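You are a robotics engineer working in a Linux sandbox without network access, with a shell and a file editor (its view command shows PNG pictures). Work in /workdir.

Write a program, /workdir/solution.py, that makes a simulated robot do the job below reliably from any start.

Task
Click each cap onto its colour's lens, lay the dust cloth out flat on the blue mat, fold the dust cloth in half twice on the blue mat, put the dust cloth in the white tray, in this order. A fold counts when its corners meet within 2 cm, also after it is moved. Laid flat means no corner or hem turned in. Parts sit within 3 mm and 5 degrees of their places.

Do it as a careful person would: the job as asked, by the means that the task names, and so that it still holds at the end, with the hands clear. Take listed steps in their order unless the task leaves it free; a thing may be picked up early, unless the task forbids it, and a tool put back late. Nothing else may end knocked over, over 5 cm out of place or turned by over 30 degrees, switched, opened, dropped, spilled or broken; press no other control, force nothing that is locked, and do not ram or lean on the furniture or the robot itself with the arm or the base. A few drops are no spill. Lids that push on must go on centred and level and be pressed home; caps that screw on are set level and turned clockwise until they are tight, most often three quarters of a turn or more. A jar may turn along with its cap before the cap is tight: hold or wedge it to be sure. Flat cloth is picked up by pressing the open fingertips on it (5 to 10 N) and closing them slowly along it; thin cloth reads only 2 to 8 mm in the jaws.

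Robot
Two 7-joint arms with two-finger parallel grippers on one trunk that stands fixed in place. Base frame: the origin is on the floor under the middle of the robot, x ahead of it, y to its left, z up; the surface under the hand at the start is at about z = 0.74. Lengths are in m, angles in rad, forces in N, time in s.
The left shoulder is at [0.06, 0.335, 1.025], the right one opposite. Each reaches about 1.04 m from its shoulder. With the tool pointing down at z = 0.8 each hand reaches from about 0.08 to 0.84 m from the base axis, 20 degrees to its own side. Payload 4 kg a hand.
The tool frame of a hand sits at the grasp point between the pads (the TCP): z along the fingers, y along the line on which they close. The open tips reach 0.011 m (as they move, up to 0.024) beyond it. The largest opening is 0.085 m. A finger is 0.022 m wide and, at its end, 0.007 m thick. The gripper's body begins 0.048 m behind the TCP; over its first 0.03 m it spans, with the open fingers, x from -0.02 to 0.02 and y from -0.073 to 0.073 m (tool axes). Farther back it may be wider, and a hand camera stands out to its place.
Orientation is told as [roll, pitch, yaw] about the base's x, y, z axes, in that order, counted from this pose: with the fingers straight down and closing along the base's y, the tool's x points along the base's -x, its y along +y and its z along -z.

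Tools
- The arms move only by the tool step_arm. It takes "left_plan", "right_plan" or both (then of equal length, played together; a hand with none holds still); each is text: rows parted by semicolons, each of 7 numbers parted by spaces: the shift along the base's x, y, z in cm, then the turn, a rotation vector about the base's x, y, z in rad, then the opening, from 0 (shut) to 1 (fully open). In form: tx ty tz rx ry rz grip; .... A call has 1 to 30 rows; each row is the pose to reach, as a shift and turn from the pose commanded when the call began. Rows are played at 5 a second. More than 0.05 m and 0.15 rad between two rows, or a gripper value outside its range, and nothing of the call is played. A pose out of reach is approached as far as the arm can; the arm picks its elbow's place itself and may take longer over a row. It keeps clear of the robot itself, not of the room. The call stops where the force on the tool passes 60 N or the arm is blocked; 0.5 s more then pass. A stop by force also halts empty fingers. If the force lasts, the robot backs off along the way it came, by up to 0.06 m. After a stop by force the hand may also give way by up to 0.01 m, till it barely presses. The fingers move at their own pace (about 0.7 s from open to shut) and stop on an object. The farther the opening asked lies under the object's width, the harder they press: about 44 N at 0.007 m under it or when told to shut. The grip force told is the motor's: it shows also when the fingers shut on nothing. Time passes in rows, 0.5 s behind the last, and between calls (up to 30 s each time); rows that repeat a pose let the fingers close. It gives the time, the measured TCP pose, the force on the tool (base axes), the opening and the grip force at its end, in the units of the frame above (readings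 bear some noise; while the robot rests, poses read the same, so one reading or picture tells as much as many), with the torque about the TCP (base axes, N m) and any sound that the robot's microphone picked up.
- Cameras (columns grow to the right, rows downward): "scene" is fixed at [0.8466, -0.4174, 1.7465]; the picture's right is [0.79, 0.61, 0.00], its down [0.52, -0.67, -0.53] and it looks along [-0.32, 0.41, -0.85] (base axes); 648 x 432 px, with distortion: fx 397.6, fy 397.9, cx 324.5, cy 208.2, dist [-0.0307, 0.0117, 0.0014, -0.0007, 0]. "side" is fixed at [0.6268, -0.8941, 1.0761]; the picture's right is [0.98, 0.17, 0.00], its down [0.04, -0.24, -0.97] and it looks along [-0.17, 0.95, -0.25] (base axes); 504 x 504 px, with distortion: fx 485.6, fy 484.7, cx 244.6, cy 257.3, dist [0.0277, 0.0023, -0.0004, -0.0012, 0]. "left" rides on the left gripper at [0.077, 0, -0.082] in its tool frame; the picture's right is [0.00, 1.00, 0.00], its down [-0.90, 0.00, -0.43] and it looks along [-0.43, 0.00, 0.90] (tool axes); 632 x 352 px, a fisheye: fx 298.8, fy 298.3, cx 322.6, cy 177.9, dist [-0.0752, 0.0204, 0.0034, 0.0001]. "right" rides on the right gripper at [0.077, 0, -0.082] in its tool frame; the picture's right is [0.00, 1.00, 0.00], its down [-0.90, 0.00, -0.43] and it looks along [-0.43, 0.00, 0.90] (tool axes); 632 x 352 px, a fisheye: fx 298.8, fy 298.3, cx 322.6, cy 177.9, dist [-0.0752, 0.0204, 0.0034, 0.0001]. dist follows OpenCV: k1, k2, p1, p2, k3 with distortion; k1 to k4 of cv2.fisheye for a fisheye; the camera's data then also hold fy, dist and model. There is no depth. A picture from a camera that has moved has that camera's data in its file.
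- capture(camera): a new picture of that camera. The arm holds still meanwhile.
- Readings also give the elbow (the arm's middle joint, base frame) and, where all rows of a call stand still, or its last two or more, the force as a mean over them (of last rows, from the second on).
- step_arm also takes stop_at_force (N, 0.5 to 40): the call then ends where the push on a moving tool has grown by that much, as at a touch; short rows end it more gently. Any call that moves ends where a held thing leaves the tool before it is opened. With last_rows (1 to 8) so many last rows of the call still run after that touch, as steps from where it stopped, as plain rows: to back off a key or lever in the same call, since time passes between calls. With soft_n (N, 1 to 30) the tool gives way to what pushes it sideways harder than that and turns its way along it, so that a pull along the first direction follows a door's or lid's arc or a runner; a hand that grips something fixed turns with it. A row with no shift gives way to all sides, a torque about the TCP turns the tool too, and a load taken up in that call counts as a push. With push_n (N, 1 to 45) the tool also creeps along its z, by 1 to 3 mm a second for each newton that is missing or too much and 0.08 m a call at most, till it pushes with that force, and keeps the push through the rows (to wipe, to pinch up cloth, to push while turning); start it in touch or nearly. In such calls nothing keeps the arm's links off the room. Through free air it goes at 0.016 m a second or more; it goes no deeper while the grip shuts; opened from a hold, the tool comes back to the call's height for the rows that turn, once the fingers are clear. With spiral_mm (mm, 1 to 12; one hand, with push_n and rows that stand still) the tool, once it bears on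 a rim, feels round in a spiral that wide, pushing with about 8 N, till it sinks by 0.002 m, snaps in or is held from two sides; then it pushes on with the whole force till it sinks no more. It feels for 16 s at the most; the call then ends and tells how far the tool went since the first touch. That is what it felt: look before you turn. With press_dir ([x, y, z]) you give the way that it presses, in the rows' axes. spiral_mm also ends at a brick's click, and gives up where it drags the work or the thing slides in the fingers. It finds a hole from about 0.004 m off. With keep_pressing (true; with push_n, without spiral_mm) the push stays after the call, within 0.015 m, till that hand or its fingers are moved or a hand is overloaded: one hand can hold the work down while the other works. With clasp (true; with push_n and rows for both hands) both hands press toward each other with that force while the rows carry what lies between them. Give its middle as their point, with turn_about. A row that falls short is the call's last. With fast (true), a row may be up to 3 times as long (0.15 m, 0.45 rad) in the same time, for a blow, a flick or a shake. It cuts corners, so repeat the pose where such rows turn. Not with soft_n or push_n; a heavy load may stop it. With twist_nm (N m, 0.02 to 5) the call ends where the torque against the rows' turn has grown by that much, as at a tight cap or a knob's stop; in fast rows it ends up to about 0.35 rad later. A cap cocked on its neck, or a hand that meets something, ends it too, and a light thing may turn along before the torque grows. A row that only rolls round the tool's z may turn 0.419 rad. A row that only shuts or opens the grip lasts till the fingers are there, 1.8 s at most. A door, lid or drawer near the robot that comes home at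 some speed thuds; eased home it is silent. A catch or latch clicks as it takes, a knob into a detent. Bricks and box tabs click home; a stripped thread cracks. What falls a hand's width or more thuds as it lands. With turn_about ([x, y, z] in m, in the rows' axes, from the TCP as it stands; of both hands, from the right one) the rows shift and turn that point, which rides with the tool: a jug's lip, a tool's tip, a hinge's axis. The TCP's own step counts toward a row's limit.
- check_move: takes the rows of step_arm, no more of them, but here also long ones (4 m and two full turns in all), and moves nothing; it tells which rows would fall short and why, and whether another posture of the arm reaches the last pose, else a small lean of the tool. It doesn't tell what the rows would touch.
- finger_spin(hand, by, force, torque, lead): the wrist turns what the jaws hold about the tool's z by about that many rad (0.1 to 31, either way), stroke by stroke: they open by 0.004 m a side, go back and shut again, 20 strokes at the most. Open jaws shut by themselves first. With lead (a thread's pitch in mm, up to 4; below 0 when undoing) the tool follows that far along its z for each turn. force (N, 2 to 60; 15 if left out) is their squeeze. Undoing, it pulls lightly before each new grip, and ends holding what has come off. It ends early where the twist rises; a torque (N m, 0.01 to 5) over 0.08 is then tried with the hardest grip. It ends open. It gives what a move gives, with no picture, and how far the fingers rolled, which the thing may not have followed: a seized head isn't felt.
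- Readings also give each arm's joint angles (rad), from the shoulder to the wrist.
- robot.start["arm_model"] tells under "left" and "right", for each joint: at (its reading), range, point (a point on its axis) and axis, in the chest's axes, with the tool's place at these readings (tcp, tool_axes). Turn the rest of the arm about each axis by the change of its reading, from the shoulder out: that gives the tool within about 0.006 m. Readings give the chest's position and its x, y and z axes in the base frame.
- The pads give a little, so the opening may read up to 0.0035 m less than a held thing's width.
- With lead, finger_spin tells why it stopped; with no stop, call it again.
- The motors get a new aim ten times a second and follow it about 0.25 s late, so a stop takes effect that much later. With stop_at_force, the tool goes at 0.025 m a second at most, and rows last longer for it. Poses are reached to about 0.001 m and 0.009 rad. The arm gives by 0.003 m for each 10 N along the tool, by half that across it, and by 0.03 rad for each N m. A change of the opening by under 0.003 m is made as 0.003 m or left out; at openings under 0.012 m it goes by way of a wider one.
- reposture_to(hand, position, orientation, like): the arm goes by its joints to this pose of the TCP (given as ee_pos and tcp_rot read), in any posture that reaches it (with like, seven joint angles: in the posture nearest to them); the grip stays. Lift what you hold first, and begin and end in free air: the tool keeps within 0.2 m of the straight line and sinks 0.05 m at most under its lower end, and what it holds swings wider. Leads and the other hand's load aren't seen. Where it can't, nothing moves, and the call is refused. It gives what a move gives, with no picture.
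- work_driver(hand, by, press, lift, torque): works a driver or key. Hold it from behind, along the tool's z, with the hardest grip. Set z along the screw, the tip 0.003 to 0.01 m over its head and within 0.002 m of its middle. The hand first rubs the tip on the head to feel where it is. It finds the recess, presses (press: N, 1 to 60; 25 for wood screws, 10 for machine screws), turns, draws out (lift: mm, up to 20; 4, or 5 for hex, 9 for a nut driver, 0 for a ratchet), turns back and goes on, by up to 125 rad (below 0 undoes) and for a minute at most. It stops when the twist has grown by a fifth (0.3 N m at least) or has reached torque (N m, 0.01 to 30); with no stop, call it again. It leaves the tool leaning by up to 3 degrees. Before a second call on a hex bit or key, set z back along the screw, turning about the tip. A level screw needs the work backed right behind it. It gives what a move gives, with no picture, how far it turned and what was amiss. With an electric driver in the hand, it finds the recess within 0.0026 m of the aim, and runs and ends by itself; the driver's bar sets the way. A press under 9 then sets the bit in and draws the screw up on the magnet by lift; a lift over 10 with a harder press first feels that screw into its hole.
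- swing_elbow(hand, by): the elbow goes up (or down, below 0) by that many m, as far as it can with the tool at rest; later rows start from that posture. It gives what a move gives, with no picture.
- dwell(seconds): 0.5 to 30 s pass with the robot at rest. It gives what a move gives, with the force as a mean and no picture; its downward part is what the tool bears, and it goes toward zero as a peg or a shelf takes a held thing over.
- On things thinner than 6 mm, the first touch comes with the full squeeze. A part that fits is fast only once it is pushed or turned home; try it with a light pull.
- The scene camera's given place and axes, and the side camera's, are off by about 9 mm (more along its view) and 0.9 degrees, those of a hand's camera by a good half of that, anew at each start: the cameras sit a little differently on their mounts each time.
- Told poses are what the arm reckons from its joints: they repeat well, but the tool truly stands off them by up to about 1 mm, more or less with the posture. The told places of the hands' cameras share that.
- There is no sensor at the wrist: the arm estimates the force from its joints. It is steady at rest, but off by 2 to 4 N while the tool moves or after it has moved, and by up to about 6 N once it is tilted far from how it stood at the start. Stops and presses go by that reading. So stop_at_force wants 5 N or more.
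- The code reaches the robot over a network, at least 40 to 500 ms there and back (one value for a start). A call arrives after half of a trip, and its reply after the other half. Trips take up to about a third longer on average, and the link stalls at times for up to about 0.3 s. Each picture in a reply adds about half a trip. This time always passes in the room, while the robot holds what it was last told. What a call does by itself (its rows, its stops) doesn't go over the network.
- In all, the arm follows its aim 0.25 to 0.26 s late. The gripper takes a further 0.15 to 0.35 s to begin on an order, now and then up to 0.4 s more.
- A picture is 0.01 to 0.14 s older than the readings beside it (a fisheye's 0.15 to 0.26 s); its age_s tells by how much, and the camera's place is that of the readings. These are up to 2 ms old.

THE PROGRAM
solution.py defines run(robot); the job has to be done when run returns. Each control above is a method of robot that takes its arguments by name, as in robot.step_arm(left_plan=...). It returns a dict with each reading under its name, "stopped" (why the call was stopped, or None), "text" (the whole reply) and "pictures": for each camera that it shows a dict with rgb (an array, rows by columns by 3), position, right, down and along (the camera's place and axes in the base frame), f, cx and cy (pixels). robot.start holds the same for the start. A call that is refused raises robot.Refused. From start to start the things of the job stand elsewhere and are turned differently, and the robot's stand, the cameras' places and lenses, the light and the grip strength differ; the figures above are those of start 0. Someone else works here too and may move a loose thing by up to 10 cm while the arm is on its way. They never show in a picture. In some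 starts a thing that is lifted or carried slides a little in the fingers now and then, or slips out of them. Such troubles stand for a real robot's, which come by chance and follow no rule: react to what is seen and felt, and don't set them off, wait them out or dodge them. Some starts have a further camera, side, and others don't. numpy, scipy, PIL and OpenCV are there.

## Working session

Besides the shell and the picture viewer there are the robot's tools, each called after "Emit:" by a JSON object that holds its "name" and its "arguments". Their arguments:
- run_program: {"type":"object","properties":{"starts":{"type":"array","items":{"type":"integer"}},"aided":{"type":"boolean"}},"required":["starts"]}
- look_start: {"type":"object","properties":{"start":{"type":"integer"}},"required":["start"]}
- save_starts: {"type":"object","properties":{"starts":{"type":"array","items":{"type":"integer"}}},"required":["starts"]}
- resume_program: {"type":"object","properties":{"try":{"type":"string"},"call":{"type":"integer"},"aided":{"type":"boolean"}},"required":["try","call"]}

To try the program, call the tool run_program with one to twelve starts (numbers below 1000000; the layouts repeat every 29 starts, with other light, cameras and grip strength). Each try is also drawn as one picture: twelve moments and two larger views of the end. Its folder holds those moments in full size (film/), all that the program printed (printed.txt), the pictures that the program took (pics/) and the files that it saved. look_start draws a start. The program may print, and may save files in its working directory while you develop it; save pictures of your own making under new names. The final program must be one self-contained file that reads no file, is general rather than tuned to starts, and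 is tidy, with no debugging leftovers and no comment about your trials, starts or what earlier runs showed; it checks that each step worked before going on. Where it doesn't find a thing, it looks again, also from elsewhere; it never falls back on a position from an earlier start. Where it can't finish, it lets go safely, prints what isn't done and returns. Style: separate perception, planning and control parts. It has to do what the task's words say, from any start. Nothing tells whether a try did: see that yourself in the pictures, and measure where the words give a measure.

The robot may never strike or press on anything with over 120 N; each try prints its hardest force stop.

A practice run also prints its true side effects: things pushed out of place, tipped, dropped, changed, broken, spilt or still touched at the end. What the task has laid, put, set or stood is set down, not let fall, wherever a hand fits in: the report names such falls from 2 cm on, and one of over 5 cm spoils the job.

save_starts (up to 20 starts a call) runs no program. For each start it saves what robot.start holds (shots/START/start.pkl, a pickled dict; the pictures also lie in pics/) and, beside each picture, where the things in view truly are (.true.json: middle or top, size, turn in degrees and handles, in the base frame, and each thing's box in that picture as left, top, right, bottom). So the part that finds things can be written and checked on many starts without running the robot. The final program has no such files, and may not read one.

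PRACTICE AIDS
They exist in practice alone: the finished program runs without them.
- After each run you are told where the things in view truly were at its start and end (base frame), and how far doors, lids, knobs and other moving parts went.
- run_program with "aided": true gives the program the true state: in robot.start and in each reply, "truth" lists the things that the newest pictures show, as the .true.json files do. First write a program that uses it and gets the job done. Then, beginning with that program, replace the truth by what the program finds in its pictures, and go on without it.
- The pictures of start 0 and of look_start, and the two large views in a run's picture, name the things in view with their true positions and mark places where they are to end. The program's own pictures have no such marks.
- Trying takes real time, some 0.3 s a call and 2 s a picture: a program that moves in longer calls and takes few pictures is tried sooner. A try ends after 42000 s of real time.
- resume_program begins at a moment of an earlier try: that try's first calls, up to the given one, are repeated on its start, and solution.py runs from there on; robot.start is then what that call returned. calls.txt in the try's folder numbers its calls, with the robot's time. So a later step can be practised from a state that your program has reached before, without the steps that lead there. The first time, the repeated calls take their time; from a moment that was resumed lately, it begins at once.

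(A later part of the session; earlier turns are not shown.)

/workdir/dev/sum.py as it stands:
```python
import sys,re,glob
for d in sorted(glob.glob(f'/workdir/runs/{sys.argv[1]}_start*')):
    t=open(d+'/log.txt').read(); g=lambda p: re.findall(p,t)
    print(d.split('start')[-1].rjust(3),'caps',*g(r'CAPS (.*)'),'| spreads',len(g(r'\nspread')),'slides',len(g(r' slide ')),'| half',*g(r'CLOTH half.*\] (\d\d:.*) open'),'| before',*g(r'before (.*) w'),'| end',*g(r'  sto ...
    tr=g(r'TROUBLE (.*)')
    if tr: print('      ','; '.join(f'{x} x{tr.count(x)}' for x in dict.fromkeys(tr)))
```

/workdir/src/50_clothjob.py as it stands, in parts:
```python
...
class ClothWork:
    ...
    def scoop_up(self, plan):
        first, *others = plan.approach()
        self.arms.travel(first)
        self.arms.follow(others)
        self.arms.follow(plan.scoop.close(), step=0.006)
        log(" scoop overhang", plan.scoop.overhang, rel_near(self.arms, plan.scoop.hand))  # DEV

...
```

Emit:
{"name": "run_program", "arguments": {"starts": [95,154,204,209,210,214,216,200,219,201,33,39], "aided": true}}

```text
start 95: the program ran to its end; ended at 503 s after 252 calls; force stops 0; side effects: none; picture: runs/166_start95/film.png
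truly, at the start (base frame, m): purple lens cap middle [0.692, -0.31, 0.746], turned 9.0 degrees; red lens cap middle [0.477, -0.403, 0.746], turned -41.0 degrees; yellow lens cap middle [0.51, -0.294, 0.746], turned -5.0 degrees; green lens cap middle [0.762, -0.327, 0.746], turned 72.0 degrees; blue lens cap middle [0.573, -0.312, 0.746], turned -97.0 degrees; dust cloth middle [0.673, 0.112, 0.751], its own corners [[0.528, -0.075, 0.743], [0.683, -0.023, 0.743], [0.826, 0.291, 0.76], [0.685, 0.24, 0.743]], 39% lying open; blue mat top [0.675, 0.09, 0.742], turned -90.0 degrees; white tray top [0.592, 0.49, 0.744], turned -88.0 degrees
truly, at the end (base frame, m): purple lens cap middle [0.503, -0.22, 0.776], turned 19.0 degrees; red lens cap middle [0.555, -0.22, 0.782], turned -57.0 degrees; yellow lens cap middle [0.611, -0.22, 0.79], turned -57.0 degrees; green lens cap middle [0.67, -0.22, 0.778], turned 77.0 degrees; blue lens cap middle [0.733, -0.22, 0.786], turned -64.0 degrees; dust cloth middle [0.587, 0.491, 0.748], its own corners [[0.484, 0.551, 0.746], [0.482, 0.552, 0.748], [0.484, 0.545, 0.75], [0.489, 0.55, 0.745]], 27% lying open; blue mat top [0.675, 0.09, 0.742], turned -90.0 degrees; white tray top [0.592, 0.49, 0.744], turned -88.0 degrees; chamber cover middle [0.58, -0.47, 0.757], turned -90.0 degrees; white tray middle [0.592, 0.49, 0.755], turned -88.0 degrees; scrap tray middle [0.72, -0.47, 0.751], turned -90.0 degrees
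purple cap: it was not between the fingers
Done: the lenses are capped and the folded cloth is in the tray.

start 154: the program ran to its end; ended at 427 s after 253 calls; force stops 0; side effects: none; picture: runs/166_start154/film.png
truly, at the start (base frame, m): purple lens cap middle [0.485, -0.581, 0.746], turned -110.0 degrees; red lens cap middle [0.679, -0.479, 0.746], turned 103.0 degrees; yellow lens cap middle [0.658, -0.418, 0.746], turned -49.0 degrees; green lens cap middle [0.75, -0.443, 0.746], turned 30.0 degrees; blue lens cap middle [0.543, -0.479, 0.746], turned -11.0 degrees; dust cloth middle [0.638, -0.034, 0.751], its own corners [[0.515, -0.236, 0.743], [0.662, -0.167, 0.743], [0.77, 0.16, 0.762], [0.636, 0.094, 0.743]], 39% lying open; blue mat top [0.675, -0.06, 0.742], turned -90.0 degrees; white tray top [0.581, 0.329, 0.744], turned -91.0 degrees
truly, at the end (base frame, m): purple lens cap middle [0.503, -0.37, 0.776], turned -144.0 degrees; red lens cap middle [0.555, -0.37, 0.782], turned 76.0 degrees; yellow lens cap middle [0.611, -0.37, 0.79], turned -51.0 degrees; green lens cap middle [0.67, -0.37, 0.778], turned 18.0 degrees; blue lens cap middle [0.733, -0.37, 0.786], turned 84.0 degrees; dust cloth middle [0.576, 0.33, 0.749], its own corners [[0.477, 0.397, 0.746], [0.476, 0.396, 0.751], [0.479, 0.389, 0.752], [0.484, 0.398, 0.745]], 27% lying open; blue mat top [0.675, -0.06, 0.742], turned -90.0 degrees; white tray top [0.581, 0.329, 0.744], turned -91.0 degrees; white tray middle [0.581, 0.329, 0.755], turned -91.0 degrees; chamber cover middle [0.58, -0.62, 0.757], turned -90.0 degrees; scrap tray middle [0.72, -0.62, 0.751], turned -90.0 degrees
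purple cap: it was not between the fingers
Done: the lenses are capped and the folded cloth is in the tray.

start 204: the program ran to its end; ended at 430 s after 252 calls; force stops 0; side effects: none; picture: runs/166_start204/film.png
truly, at the start (base frame, m): purple lens cap middle [0.628, -0.434, 0.746], turned 169.0 degrees; red lens cap middle [0.605, -0.488, 0.746], turned 172.0 degrees; yellow lens cap middle [0.453, -0.407, 0.746], turned 108.0 degrees; green lens cap middle [0.717, -0.48, 0.746], turned 87.0 degrees; blue lens cap middle [0.522, -0.451, 0.746], turned 7.0 degrees; dust cloth middle [0.711, -0.026, 0.751], its own corners [[0.548, -0.199, 0.743], [0.708, -0.161, 0.743], [0.881, 0.137, 0.761], [0.736, 0.1, 0.743]], 39% lying open; blue mat top [0.675, -0.06, 0.742], turned -90.0 degrees; white tray top [0.643, 0.329, 0.744], turned -85.0 degrees
truly, at the end (base frame, m): purple lens cap middle [0.503, -0.37, 0.776], turned 152.0 degrees; red lens cap middle [0.555, -0.37, 0.782], turned 167.0 degrees; yellow lens cap middle [0.611, -0.37, 0.79], turned 72.0 degrees; green lens cap middle [0.67, -0.37, 0.778], turned 50.0 degrees; blue lens cap middle [0.733, -0.37, 0.786], turned 87.0 degrees; dust cloth middle [0.637, 0.327, 0.748], its own corners [[0.529, 0.383, 0.745], [0.53, 0.378, 0.748], [0.532, 0.372, 0.75], [0.537, 0.384, 0.745]], 27% lying open; blue mat top [0.675, -0.06, 0.742], turned -90.0 degrees; white tray top [0.643, 0.329, 0.744], turned -85.0 degrees; white tray middle [0.643, 0.329, 0.755], turned -85.0 degrees; chamber cover middle [0.58, -0.62, 0.757], turned -90.0 degrees; scrap tray middle [0.72, -0.62, 0.751], turned -90.0 degrees
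Done: the lenses are capped and the folded cloth is in the tray.

start 209: the program ran to its end; ended at 492 s after 250 calls; force stops 0; side effects: none; picture: runs/166_start209/film.png
truly, at the start (base frame, m): purple lens cap middle [0.639, -0.476, 0.746], turned -38.0 degrees; red lens cap middle [0.642, -0.535, 0.746], turned 106.0 degrees; yellow lens cap middle [0.476, -0.527, 0.746], turned -172.0 degrees; green lens cap middle [0.753, -0.498, 0.746], turned -91.0 degrees; blue lens cap middle [0.537, -0.498, 0.746], turned -89.0 degrees; dust cloth middle [0.678, -0.07, 0.751], its own corners [[0.54, -0.264, 0.743], [0.694, -0.205, 0.743], [0.821, 0.115, 0.762], [0.683, 0.057, 0.743]], 39% lying open; blue mat top [0.675, -0.11, 0.742], turned -90.0 degrees; white tray top [0.72, 0.288, 0.744], turned -89.0 degrees; chamber cover middle [0.58, -0.67, 0.757], turned -90.0 degrees; white tray middle [0.72, 0.288, 0.755], turned -89.0 degrees
truly, at the end (base frame, m): purple lens cap middle [0.503, -0.42, 0.776], turned -39.0 degrees; red lens cap middle [0.555, -0.42, 0.782], turned 77.0 degrees; yellow lens cap middle [0.611, -0.42, 0.79], turned -167.0 degrees; green lens cap middle [0.67, -0.42, 0.778], turned -80.0 degrees; blue lens cap middle [0.733, -0.42, 0.786], turned -14.0 degrees; dust cloth middle [0.717, 0.288, 0.748], its own corners [[0.617, 0.353, 0.746], [0.617, 0.354, 0.748], [0.617, 0.347, 0.749], [0.62, 0.353, 0.745]], 27% lying open; blue mat top [0.675, -0.11, 0.742], turned -90.0 degrees; white tray top [0.72, 0.288, 0.744], turned -89.0 degrees; chamber cover middle [0.58, -0.67, 0.757], turned -90.0 degrees; white tray middle [0.72, 0.288, 0.755], turned -89.0 degrees; scrap tray middle [0.72, -0.67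, 0.751], turned -90.0 degrees
Done: the lenses are capped and the folded cloth is in the tray.

start 210: the program ran to its end; ended at 448 s after 253 calls; force stops 0; side effects: none; picture: runs/166_start210/film.png
truly, at the start (base frame, m): purple lens cap middle [0.68, -0.535, 0.746], turned -69.0 degrees; red lens cap middle [0.608, -0.531, 0.746], turned 180.0 degrees; yellow lens cap middle [0.454, -0.494, 0.746], turned 151.0 degrees; green lens cap middle [0.766, -0.503, 0.746], turned -88.0 degrees; blue lens cap middle [0.524, -0.535, 0.746], turned -81.0 degrees; dust cloth middle [0.64, -0.094, 0.751], its own corners [[0.561, -0.318, 0.743], [0.692, -0.219, 0.743], [0.725, 0.125, 0.762], [0.61, 0.031, 0.743]], 39% lying open; blue mat top [0.675, -0.11, 0.742], turned -90.0 degrees; white tray top [0.675, 0.291, 0.744], turned -87.0 degrees
truly, at the end (base frame, m): purple lens cap middle [0.503, -0.42, 0.776], turned -99.0 degrees; red lens cap middle [0.555, -0.42, 0.782], turned 169.0 degrees; yellow lens cap middle [0.611, -0.42, 0.79], turned 147.0 degrees; green lens cap middle [0.67, -0.42, 0.778], turned -89.0 degrees; blue lens cap middle [0.733, -0.42, 0.786], turned 13.0 degrees; dust cloth middle [0.672, 0.287, 0.749], its own corners [[0.565, 0.347, 0.746], [0.569, 0.346, 0.748], [0.571, 0.341, 0.75], [0.573, 0.345, 0.745]], 27% lying open; blue mat top [0.675, -0.11, 0.742], turned -90.0 degrees; white tray top [0.675, 0.291, 0.744], turned -87.0 degrees; white tray middle [0.675, 0.291, 0.755], turned -87.0 degrees; chamber cover middle [0.58, -0.67, 0.757], turned -90.0 degrees; scrap tray middle [0.72, -0.67, 0.751], turned -90.0 degrees
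purple cap: it was not between the fingers
Done: the lenses are capped and the folded cloth is in the tray.

start 214: the program ran to its end; ended at 416 s after 230 calls; force stops 0; side effects: none; picture: runs/166_start214/film.png
truly, at the start (base frame, m): purple lens cap middle [0.668, -0.382, 0.746], turned -58.0 degrees; red lens cap middle [0.583, -0.361, 0.746], turned -135.0 degrees; yellow lens cap middle [0.457, -0.303, 0.746], turned 86.0 degrees; green lens cap middle [0.515, -0.344, 0.746], turned 5.0 degrees; blue lens cap middle [0.478, -0.424, 0.746], turned -132.0 degrees; dust cloth middle [0.643, 0.032, 0.751], its own corners [[0.534, -0.18, 0.743], [0.676, -0.097, 0.743], [0.76, 0.236, 0.761], [0.631, 0.159, 0.743]], 38% lying open; blue mat top [0.675, 0.04, 0.742], turned -90.0 degrees; white tray top [0.603, 0.418, 0.744], turned -91.0 degrees; chamber cover middle [0.58, -0.52, 0.757], turned -90.0 degrees; scrap tray middle [0.72, -0.52, 0.751], turned -90.0 degrees
truly, at the end (base frame, m): purple lens cap middle [0.503, -0.27, 0.776], turned -70.0 degrees; red lens cap middle [0.555, -0.27, 0.782], turned -141.0 degrees; yellow lens cap middle [0.611, -0.27, 0.79], turned 98.0 degrees; green lens cap middle [0.67, -0.27, 0.778], turned 39.0 degrees; blue lens cap middle [0.733, -0.27, 0.786], turned -40.0 degrees; dust cloth middle [0.595, 0.417, 0.749], its own corners [[0.496, 0.484, 0.746], [0.499, 0.486, 0.749], [0.498, 0.479, 0.75], [0.502, 0.483, 0.745]], 27% lying open; blue mat top [0.675, 0.04, 0.742], turned -90.0 degrees; white tray top [0.603, 0.418, 0.744], turned -91.0 degrees; chamber cover middle [0.58, -0.52, 0.757], turned -90.0 degrees; white tray middle [0.603, 0.418, 0.755], turned -91.0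 degrees; scrap tray middle [0.72, -0.52, 0.751], turned -90.0 degrees
Done: the lenses are capped and the folded cloth is in the tray.

start 216: the program ran to its end; ended at 427 s after 241 calls; force stops 0; side effects: none; picture: runs/166_start216/film.png
truly, at the start (base frame, m): purple lens cap middle [0.667, -0.4, 0.746], turned -1.0 degrees; red lens cap middle [0.607, -0.423, 0.746], turned -87.0 degrees; yellow lens cap middle [0.455, -0.392, 0.746], turned -18.0 degrees; green lens cap middle [0.742, -0.405, 0.746], turned -67.0 degrees; blue lens cap middle [0.541, -0.421, 0.746], turned 109.0 degrees; dust cloth middle [0.655, 0.016, 0.751], its own corners [[0.489, -0.154, 0.743], [0.65, -0.119, 0.743], [0.825, 0.176, 0.761], [0.682, 0.14, 0.743]], 39% lying open; blue mat top [0.675, -0.01, 0.742], turned -90.0 degrees; white tray top [0.646, 0.384, 0.744], turned -96.0 degrees; chamber cover middle [0.58, -0.57, 0.757], turned -90.0 degrees
truly, at the end (base frame, m): purple lens cap middle [0.503, -0.32, 0.776], turned -12.0 degrees; red lens cap middle [0.555, -0.32, 0.782], turned -98.0 degrees; yellow lens cap middle [0.611, -0.32, 0.79], turned -52.0 degrees; green lens cap middle [0.67, -0.32, 0.778], turned -45.0 degrees; blue lens cap middle [0.733, -0.32, 0.786], turned 166.0 degrees; dust cloth middle [0.64, 0.385, 0.749], its own corners [[0.549, 0.461, 0.746], [0.545, 0.46, 0.749], [0.545, 0.452, 0.751], [0.551, 0.458, 0.745]], 28% lying open; blue mat top [0.675, -0.01, 0.742], turned -90.0 degrees; white tray top [0.646, 0.384, 0.744], turned -96.0 degrees; chamber cover middle [0.58, -0.57, 0.757], turned -90.0 degrees; white tray middle [0.646, 0.384, 0.755], turned -96.0 degrees; scrap tray middle [0.72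, -0.57, 0.751], turned -90.0 degrees
Done: the lenses are capped and the folded cloth is in the tray.

start 200: the program ran to its end; ended at 434 s after 242 calls; force stops 0; side effects: none; picture: runs/166_start200/film.png
truly, at the start (base frame, m): purple lens cap middle [0.732, -0.282, 0.746], turned 120.0 degrees; red lens cap middle [0.648, -0.287, 0.746], turned -174.0 degrees; yellow lens cap middle [0.447, -0.266, 0.746], turned -52.0 degrees; green lens cap middle [0.497, -0.421, 0.746], turned 167.0 degrees; blue lens cap middle [0.566, -0.297, 0.746], turned -166.0 degrees; dust cloth middle [0.639, 0.078, 0.751], its own corners [[0.485, -0.102, 0.743], [0.642, -0.056, 0.743], [0.8, 0.25, 0.761], [0.658, 0.205, 0.743]], 39% lying open; blue mat top [0.675, 0.09, 0.742], turned -90.0 degrees; white tray top [0.68, 0.485, 0.744], turned -87.0 degrees; chamber cover middle [0.58, -0.47, 0.757], turned -90.0 degrees; scrap tray middle [0.72, -0.47, 0.751], turned -90.0 degrees; microscope leaflet middle [0.901, -0.39, 0.873], turned 90.0 degrees; white tray middle [0.68, 0.485, 0.755], turned -87.0 degrees
truly, at the end (base frame, m): purple lens cap middle [0.503, -0.22, 0.776], turned 120.0 degrees; red lens cap middle [0.555, -0.22, 0.782], turned -162.0 degrees; yellow lens cap middle [0.611, -0.22, 0.79], turned -16.0 degrees; green lens cap middle [0.67, -0.22, 0.778], turned 161.0 degrees; blue lens cap middle [0.733, -0.22, 0.786], turned 166.0 degrees; dust cloth middle [0.672, 0.482, 0.748], its own corners [[0.571, 0.543, 0.746], [0.567, 0.542, 0.748], [0.568, 0.536, 0.75], [0.575, 0.543, 0.745]], 27% lying open; blue mat top [0.675, 0.09, 0.742], turned -90.0 degrees; white tray top [0.68, 0.485, 0.744], turned -87.0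 degrees; chamber cover middle [0.58, -0.47, 0.757], turned -90.0 degrees; white tray middle [0.68, 0.485, 0.755], turned -87.0 degrees; scrap tray middle [0.72, -0.47, 0.751], turned -90.0 degrees
Done: the lenses are capped and the folded cloth is in the tray.

start 219: the program ran to its end; ended at 442 s after 236 calls; force stops 0; side effects: none; picture: runs/166_start219/film.png
truly, at the start (base frame, m): purple lens cap middle [0.706, -0.499, 0.746], turned -89.0 degrees; red lens cap middle [0.452, -0.415, 0.746], turned -119.0 degrees; yellow lens cap middle [0.492, -0.471, 0.746], turned -95.0 degrees; green lens cap middle [0.705, -0.439, 0.746], turned -173.0 degrees; blue lens cap middle [0.552, -0.482, 0.746], turned 83.0 degrees; dust cloth middle [0.701, -0.036, 0.751], its own corners [[0.581, -0.241, 0.743], [0.729, -0.167, 0.743], [0.83, 0.16, 0.762], [0.697, 0.092, 0.743]], 38% lying open; blue mat top [0.675, -0.06, 0.742], turned -90.0 degrees; white tray top [0.58, 0.315, 0.744], turned -90.0 degrees; chamber cover middle [0.58, -0.62, 0.757], turned -90.0 degrees; white tray middle [0.58, 0.315, 0.755], turned -90.0 degrees
truly, at the end (base frame, m): purple lens cap middle [0.503, -0.37, 0.776], turned -71.0 degrees; red lens cap middle [0.555, -0.37, 0.782], turned -130.0 degrees; yellow lens cap middle [0.611, -0.37, 0.79], turned -84.0 degrees; green lens cap middle [0.67, -0.37, 0.778], turned -167.0 degrees; blue lens cap middle [0.733, -0.37, 0.786], turned 169.0 degrees; dust cloth middle [0.562, 0.303, 0.748], its own corners [[0.465, 0.375, 0.746], [0.469, 0.374, 0.75], [0.468, 0.371, 0.752], [0.471, 0.372, 0.745]], 27% lying open; blue mat top [0.675, -0.06, 0.742], turned -90.0 degrees; white tray top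 [0.58, 0.315, 0.744], turned -90.0 degrees; white tray middle [0.58, 0.315, 0.755], turned -90.0 degrees; chamber cover middle [0.58, -0.62, 0.757], turned -90.0 degrees; scrap tray middle [0.72, -0.62, 0.751], turned -90.0 degrees
Done: the lenses are capped and the folded cloth is in the tray.

start 201: the program ran to its end; ended at 435 s after 261 calls; force stops 0; side effects: none; picture: runs/166_start201/film.png
truly, at the start (base frame, m): purple lens cap middle [0.71, -0.295, 0.746], turned 78.0 degrees; red lens cap middle [0.644, -0.343, 0.746], turned -46.0 degrees; yellow lens cap middle [0.477, -0.295, 0.746], turned 17.0 degrees; green lens cap middle [0.766, -0.296, 0.746], turned -117.0 degrees; blue lens cap middle [0.505, -0.397, 0.746], turned -24.0 degrees; dust cloth middle [0.619, 0.116, 0.751], its own corners [[0.493, -0.085, 0.743], [0.639, -0.018, 0.743], [0.752, 0.31, 0.761], [0.619, 0.244, 0.743]], 39% lying open; blue mat top [0.675, 0.09, 0.742], turned -90.0 degrees; white tray top [0.662, 0.487, 0.744], turned -97.0 degrees; chamber cover middle [0.58, -0.47, 0.757], turned -90.0 degrees
truly, at the end (base frame, m): purple lens cap middle [0.503, -0.22, 0.776], turned 77.0 degrees; red lens cap middle [0.555, -0.22, 0.782], turned -75.0 degrees; yellow lens cap middle [0.611, -0.22, 0.79], turned 5.0 degrees; green lens cap middle [0.67, -0.22, 0.778], turned -116.0 degrees; blue lens cap middle [0.733, -0.22, 0.786], turned 27.0 degrees; dust cloth middle [0.652, 0.483, 0.748], its own corners [[0.562, 0.561, 0.746], [0.563, 0.564, 0.75], [0.562, 0.557, 0.752], [0.567, 0.558, 0.745]], 26% lying open; blue mat top [0.675, 0.09, 0.742], turned -90.0 degrees; white tray top [0.662, 0.487, 0.744], turned -97.0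 degrees; chamber cover middle [0.58, -0.47, 0.757], turned -90.0 degrees; white tray middle [0.662, 0.487, 0.755], turned -97.0 degrees; scrap tray middle [0.72, -0.47, 0.751], turned -90.0 degrees
Done: the lenses are capped and the folded cloth is in the tray.

start 33: the program ran to its end; ended at 483 s after 251 calls; force stops 0; side effects: none; picture: runs/166_start33/film.png
truly, at the start (base frame, m): purple lens cap middle [0.671, -0.426, 0.746], turned -11.0 degrees; red lens cap middle [0.643, -0.478, 0.746], turned -110.0 degrees; yellow lens cap middle [0.497, -0.482, 0.746], turned 124.0 degrees; green lens cap middle [0.738, -0.486, 0.746], turned -13.0 degrees; blue lens cap middle [0.562, -0.482, 0.746], turned -177.0 degrees; dust cloth middle [0.682, -0.032, 0.751], its own corners [[0.506, -0.194, 0.743], [0.668, -0.167, 0.743], [0.862, 0.118, 0.761], [0.715, 0.091, 0.743]], 39% lying open; blue mat top [0.675, -0.06, 0.742], turned -90.0 degrees; white tray top [0.59, 0.328, 0.744], turned -94.0 degrees; chamber cover middle [0.58, -0.62, 0.757], turned -90.0 degrees
truly, at the end (base frame, m): purple lens cap middle [0.503, -0.37, 0.776], turned -12.0 degrees; red lens cap middle [0.555, -0.37, 0.782], turned -131.0 degrees; yellow lens cap middle [0.611, -0.37, 0.79], turned 135.0 degrees; green lens cap middle [0.67, -0.37, 0.778], turned 32.0 degrees; blue lens cap middle [0.733, -0.37, 0.786], turned -133.0 degrees; dust cloth middle [0.584, 0.328, 0.748], its own corners [[0.487, 0.403, 0.746], [0.487, 0.398, 0.748], [0.489, 0.391, 0.751], [0.494, 0.4, 0.745]], 27% lying open; blue mat top [0.675, -0.06, 0.742], turned -90.0 degrees; white tray top [0.59, 0.328, 0.744], turned -94.0 degrees; white tray middle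 [0.59, 0.328, 0.755], turned -94.0 degrees; chamber cover middle [0.58, -0.62, 0.757], turned -90.0 degrees; scrap tray middle [0.72, -0.62, 0.751], turned -90.0 degrees
Done: the lenses are capped and the folded cloth is in the tray.

start 39: the program ran to its end; ended at 533 s after 236 calls; force stops 0; side effects: none; picture: runs/166_start39/film.png
truly, at the start (base frame, m): purple lens cap middle [0.492, -0.493, 0.746], turned 87.0 degrees; red lens cap middle [0.463, -0.393, 0.746], turned 129.0 degrees; yellow lens cap middle [0.538, -0.421, 0.746], turned -98.0 degrees; green lens cap middle [0.746, -0.416, 0.746], turned -86.0 degrees; blue lens cap middle [0.662, -0.394, 0.746], turned -164.0 degrees; dust cloth middle [0.634, 0.02, 0.751], its own corners [[0.554, -0.204, 0.743], [0.687, -0.106, 0.743], [0.722, 0.237, 0.761], [0.605, 0.144, 0.743]], 39% lying open; blue mat top [0.675, -0.01, 0.742], turned -90.0 degrees; white tray top [0.602, 0.39, 0.744], turned -89.0 degrees; chamber cover middle [0.58, -0.57, 0.757], turned -90.0 degrees; scrap tray middle [0.72, -0.57, 0.751], turned -90.0 degrees; microscope leaflet middle [0.901, -0.49, 0.873], turned 90.0 degrees
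truly, at the end (base frame, m): purple lens cap middle [0.503, -0.32, 0.776], turned 70.0 degrees; red lens cap middle [0.555, -0.32, 0.782], turned 135.0 degrees; yellow lens cap middle [0.611, -0.32, 0.79], turned -93.0 degrees; green lens cap middle [0.67, -0.32, 0.778], turned -57.0 degrees; blue lens cap middle [0.733, -0.32, 0.786], turned 156.0 degrees; dust cloth middle [0.593, 0.387, 0.748], its own corners [[0.493, 0.457, 0.746], [0.493, 0.454, 0.749], [0.495, 0.448, 0.751], [0.5, 0.455, 0.745]], 27% lying open; blue mat top [0.675, -0.01, 0.742], turned -90.0 degrees; white tray top [0.602, 0.39, 0.744], turned -89.0 degrees; white tray middle [0.602, 0.39, 0.755], turned -89.0 degrees; chamber cover middle [0.58, -0.57, 0.757], turned -90.0 degrees; scrap tray middle [0.72, -0.57, 0.751], turned -90.0 degrees
Done: the lenses are capped and the folded cloth is in the tray.
```

```bash
cd /workdir; python3 dev/sum.py 166 | cut -c1-200; grep -h "STEP" runs/166_*/log.txt | grep -v "force on the tool changed" | cut -c1-220 | head -30
```

```text
154 caps () 225.5000 | spreads 1 slides 1 | half 21:2 30:2 | before [-5.0 -0.5] [-2.5 -4.3] [5.7 2.6] max 12 | end [-1.0 -1.0] [2.2 -7.9] [7.0 1.2] max 12 | () 426.9000
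       purple it was not between the fingers x1
200 caps () 226.5000 | spreads 1 slides 1 | half 21:3 30:2 | before [-7.1 1.6] [-7.9 -1.4] [1.0 0.1] max 10 | end [-4.0 -0.8] [-3.4 -6.8] [4.0 -0.2] max 11 | () 434.5000
201 caps () 211.6000 | spreads 1 slides 1 | half 21:3 30:1 | before [2.8 7.1] [2.8 6.1] [3.0 -0.9] max 9 | end [0.6 3.1] [0.5 -4.0] [5.3 -2.3] max 9 | () 435.3000
204 caps () 204.7000 | spreads 1 slides 2 | half 21:2 30:2 | before [-0.6 -3.1] [1.9 -5.8] [9.9 1.5] max 12 | end [0.5 -5.1] [2.0 -11.2] [8.1 0.3] max 14 | () 430.0000
209 caps () 246.5000 | spreads 1 slides 1 | half 21:3 30:4 | before [-0.3 3.0] [-1.9 -1.2] [1.9 1.2] max 7 | end [0.0 1.0] [-0.2 -6.0] [3.0 -0.1] max 8 | () 491.4000
210 caps () 240.9000 | spreads 1 slides 1 | half 21:6 30:3 | before [3.8 1.5] [1.1 -0.9] [6.4 -2.1] max 7 | end [3.9 -1.2] [5.7 -6.3] [7.9 -2.4] max 9 | () 448.1000
       purple it was not between the fingers x1
214 caps () 188.4000 | spreads 1 slides 1 | half 21:2 30:2 | before [1.8 4.1] [1.1 -0.9] [2.9 1.2] max 7 | end [3.0 2.0] [2.1 -5.0] [6.0 -0.9] max 8 | () 415.6000
216 caps () 209.9000 | spreads 1 slides 1 | half 21:3 30:2 | before [-5.0 0.7] [-2.9 -1.2] [0.1 -1.0] max 8 | end [-3.9 -1.4] [-3.1 -9.4] [2.3 -2.8] max 11 | () 426.6000
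219 caps () 222.2000 | spreads 1 slides 1 | half 21:3 30:1 | before [0.7 6.0] [1.8 4.1] [3.0 0.1] max 8 | end [4.0 -1.0] [3.0 -4.0] [6.0 -3.0] max 8 | () 441.6000
 33 caps () 235.0000 | spreads 1 slides 2 | half 21:4 30:4 | before [-1.4 -5.2] [0.0 -8.1] [6.3 -2.2] max 10 | end [0.4 -5.0] [3.0 -11.8] [7.2 -2.4] max 13 | () 483.2000
 39 caps () 280.9000 | spreads 1 slides 1 | half 21:2 30:4 | before [-3.9 -1.5] [-1.4 -5.2] [5.0 0.6] max 11 | end [-0.0 -3.0] [1.9 -9.0] [7.0 -2.0] max 10 | () 533.2000
 95 caps () 258.8000 | spreads 1 slides 1 | half 21:13 30:2 | before [-4.1 3.9] [-2.0 3.0] [2.0 1.0] max 7 | end [-2.0 1.1] [-0.2 -6.0] [5.0 -1.1] max 9 | () 502.7000
       purple it was not between the fingers x1
  STEP t=413.0  (left joints [-0.403, 0.161, -0.375, 1.916, 0.037, 0.48, 1.623]) l [0.5685, 0.3505, 1.0358] F[0.8, 0.5, -1.4] w0.0043
  STEP t=426.7  (left joints [-1.007, 0.888, -0.623, 1.97, -0.688, -0.073, 3.081]) l [0.5753, 0.5348, 0.7813] F[0.4, -1.5, 1.3] w0.0043
  STEP t=424.6  (left joints [-0.206, 0.134, -0.204, 1.934, 0.033, 0.469, 1.573]) l [0.5657, 0.3356, 1.0377] F[1.7, -1.5, 0.3] w0.0048
  STEP t=467.2  (left joints [-0.438, 0.187, -0.386, 1.887, -0.045, 0.494, 1.77]) l [0.5771, 0.3517, 1.0352] F[-1.5, -3.7, -2.3] w0.0045
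```

```bash
cd /workdir; grep -h "overview\|flat?" runs/166_*/log.txt runs/162_start{41,61,72,89,104,111,122,137,143}/log.txt | grep -A1 -B0 "" | grep "flat? True" | cut -c1-120; grep -h "^  z" runs/166_*/log.txt runs/162_*/log.txt | tr '\n' ' '; echo; grep -h "scoop overhang" runs/166_*/log.txt | sed 's/ scoop overhang//' | tr '\n' ';'
```

```text
flat? True (0.01 0.19 0.14 0.29 [393 291] -0.0108) area 0.997
flat? True (0.11 0.13 0.29 0.35 [394 292] -0.0098) area 1.002
flat? True (0.30 0.20 0.45 0.19 [394 292] -0.0084) area 1.005
flat? True (0.07 0.26 0.19 0.24 [392 292] -0.0072) area 1.007
flat? True (0.15 0.19 0.45 0.14 [390 291] -0.0109) area 0.998
flat? True (0.25 0.11 0.30 0.21 [393 292] -0.0113) area 1.004
flat? True (0.23 0.22 0.45 0.20 [392 289] -0.0097) area 0.996
flat? True (0.16 0.24 0.40 0.18 [394 292] -0.0097) area 1.004
flat? True (0.11 0.16 0.17 0.17 [393 292] -0.0079) area 1.003
flat? True (0.16 0.16 0.15 0.36 [393 290] -0.0073) area 1.000
flat? True (0.00 0.14 0.28 0.11 [392 293] -0.0086) area 1.004
flat? True (0.13 0.34 0.23 0.32 [394 290] -0.0115) area 1.001
flat? True (0.18 0.09 0.14 0.18 [397 294] -0.0098) area 1.018
flat? True (0.12 0.29 0.26 0.18 [396 292] -0.0066) area 1.013
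flat? True (0.03 0.19 0.29 0.26 [394 292] -0.0110) area 1.004
flat? True (0.19 0.25 0.47 0.05 [390 292] -0.0100) area 1.004
flat? True (0.01 0.17 0.22 0.37 [393 290] -0.0106) area 0.995
flat? True (0.19 0.13 0.22 0.28 [394 292] -0.0103) area 1.005
flat? True (0.20 0.30 0.46 0.24 [394 292] -0.0053) area 1.002
flat? True (0.18 0.24 0.19 0.27 [394 293] -0.0104) area 1.001
flat? True (0.19 0.22 0.50 0.16 [394 292] -0.0085) area 1.005
  z [-14.0 -8.0 -5.0 -11.0]   z [-11.0 -7.0 -6.0 -12.0]   z [-21 -8.0 -7.0 -21]   z [-13.0 -5.0 -3.0 -10.0]   z [-14.0 -8.0 -6.0 -16.0]   z [-15.0 -4.0 -3.0 -12.0]   z [-16.0 -7.0 -6.0 -16.0]   z [-15.0 -11.0 -9.0 -17.0]   z [-23 -12.0 -10.0 -22]   z [-16.0 -9.0 -6.0 -13.0]   z [-16.0 -6.0 -3.0 -15.0]   z [-16.0 -16.0 -10.0 -16.0]   z [-17.0 -7.0 -4.0 -15.0]   z [-14.0 -9.0 -6.0 -14.0]   z [-16.0 -10.0 -8.0 -17.0]   z [-14.0 -2.0 0.0 -13.0]   z [-15.0 -11.0 -7.0 -15.0]   z [-14.0 -9.0 -7.0 -15.0]   z [-12.0 -8.0 -5.0 -8.0]   z [-16.0 -10.0 -7.0 -11.0]   z [-13.0 -7.0 -6.0 -13.0]   z [-9.0 -7.0 -2.0 -5.0]   z [-19.0 -12.0 -10.0 -19.0] 
 0.0351 (r c1 w2.3 [-16.0 0.4 -17.8]); 0.0233 (l c3 w4.9 [-29 2.7 -9.0]); 0.0320 (r c1 w2.3 [-12.5 0.4 -15.7]); 0.0233 (l c3 w5.0 [-25 2.0 -11.5]); 0.0351 (r c1 w2.4 [-13.5 0.5 -17.9]); 0.0233 (l c3 w4.3 [-17.0 1.7 -16.8]); 0.0375 (r c1 w2.4 [-15.4 0.7 -20]); 0.0233 (l c3 w4.8 [-28 2.0 -9.3]); 0.0322 (r c1 w2.3 [-14.3 0.5 -14.1]); 0.0233 (l c3 w4.3 [-23 0.7 -15.8]); 0.0380 (r c1 w2.4 [-20 0.1 -9.4]); 0.0233 (l c3 w4.4 [-21 2.7 -12.8]); 0.0324 (r c1 w2.3 [-14.8 0.1 -11.9]); 0.0233 (l c3 w4.4 [-26 1.8 -14.5]); 0.0339 (r c1 w2.4 [-14.4 0.0 -18.1]); 0.0233 (l c3 w4.8 [-25 2.1 -11.1]); 0.0366 (r c1 w2.4 [-14.0 0.7 -18.1]); 0.0233 (l c3 w4.8 [-14.3 1.5 -18.3]); 0.0369 (r c2 w2.4 [-13.8 -0.6 -17.6]); 0.0233 (l c3 w4.8 [-26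 1.9 -13.4]); 0.0347 (r c1 w2.4 [-12.8 0.8 -19.0]); 0.0233 (l c3 w4.4 [-26 2.0 -13.2]); 0.0368 (r c1 w2.9 [-7.1 1.1 -17.7]); 0.0233 (l c3 w4.8 [-22 1.3 -13.5]);
```

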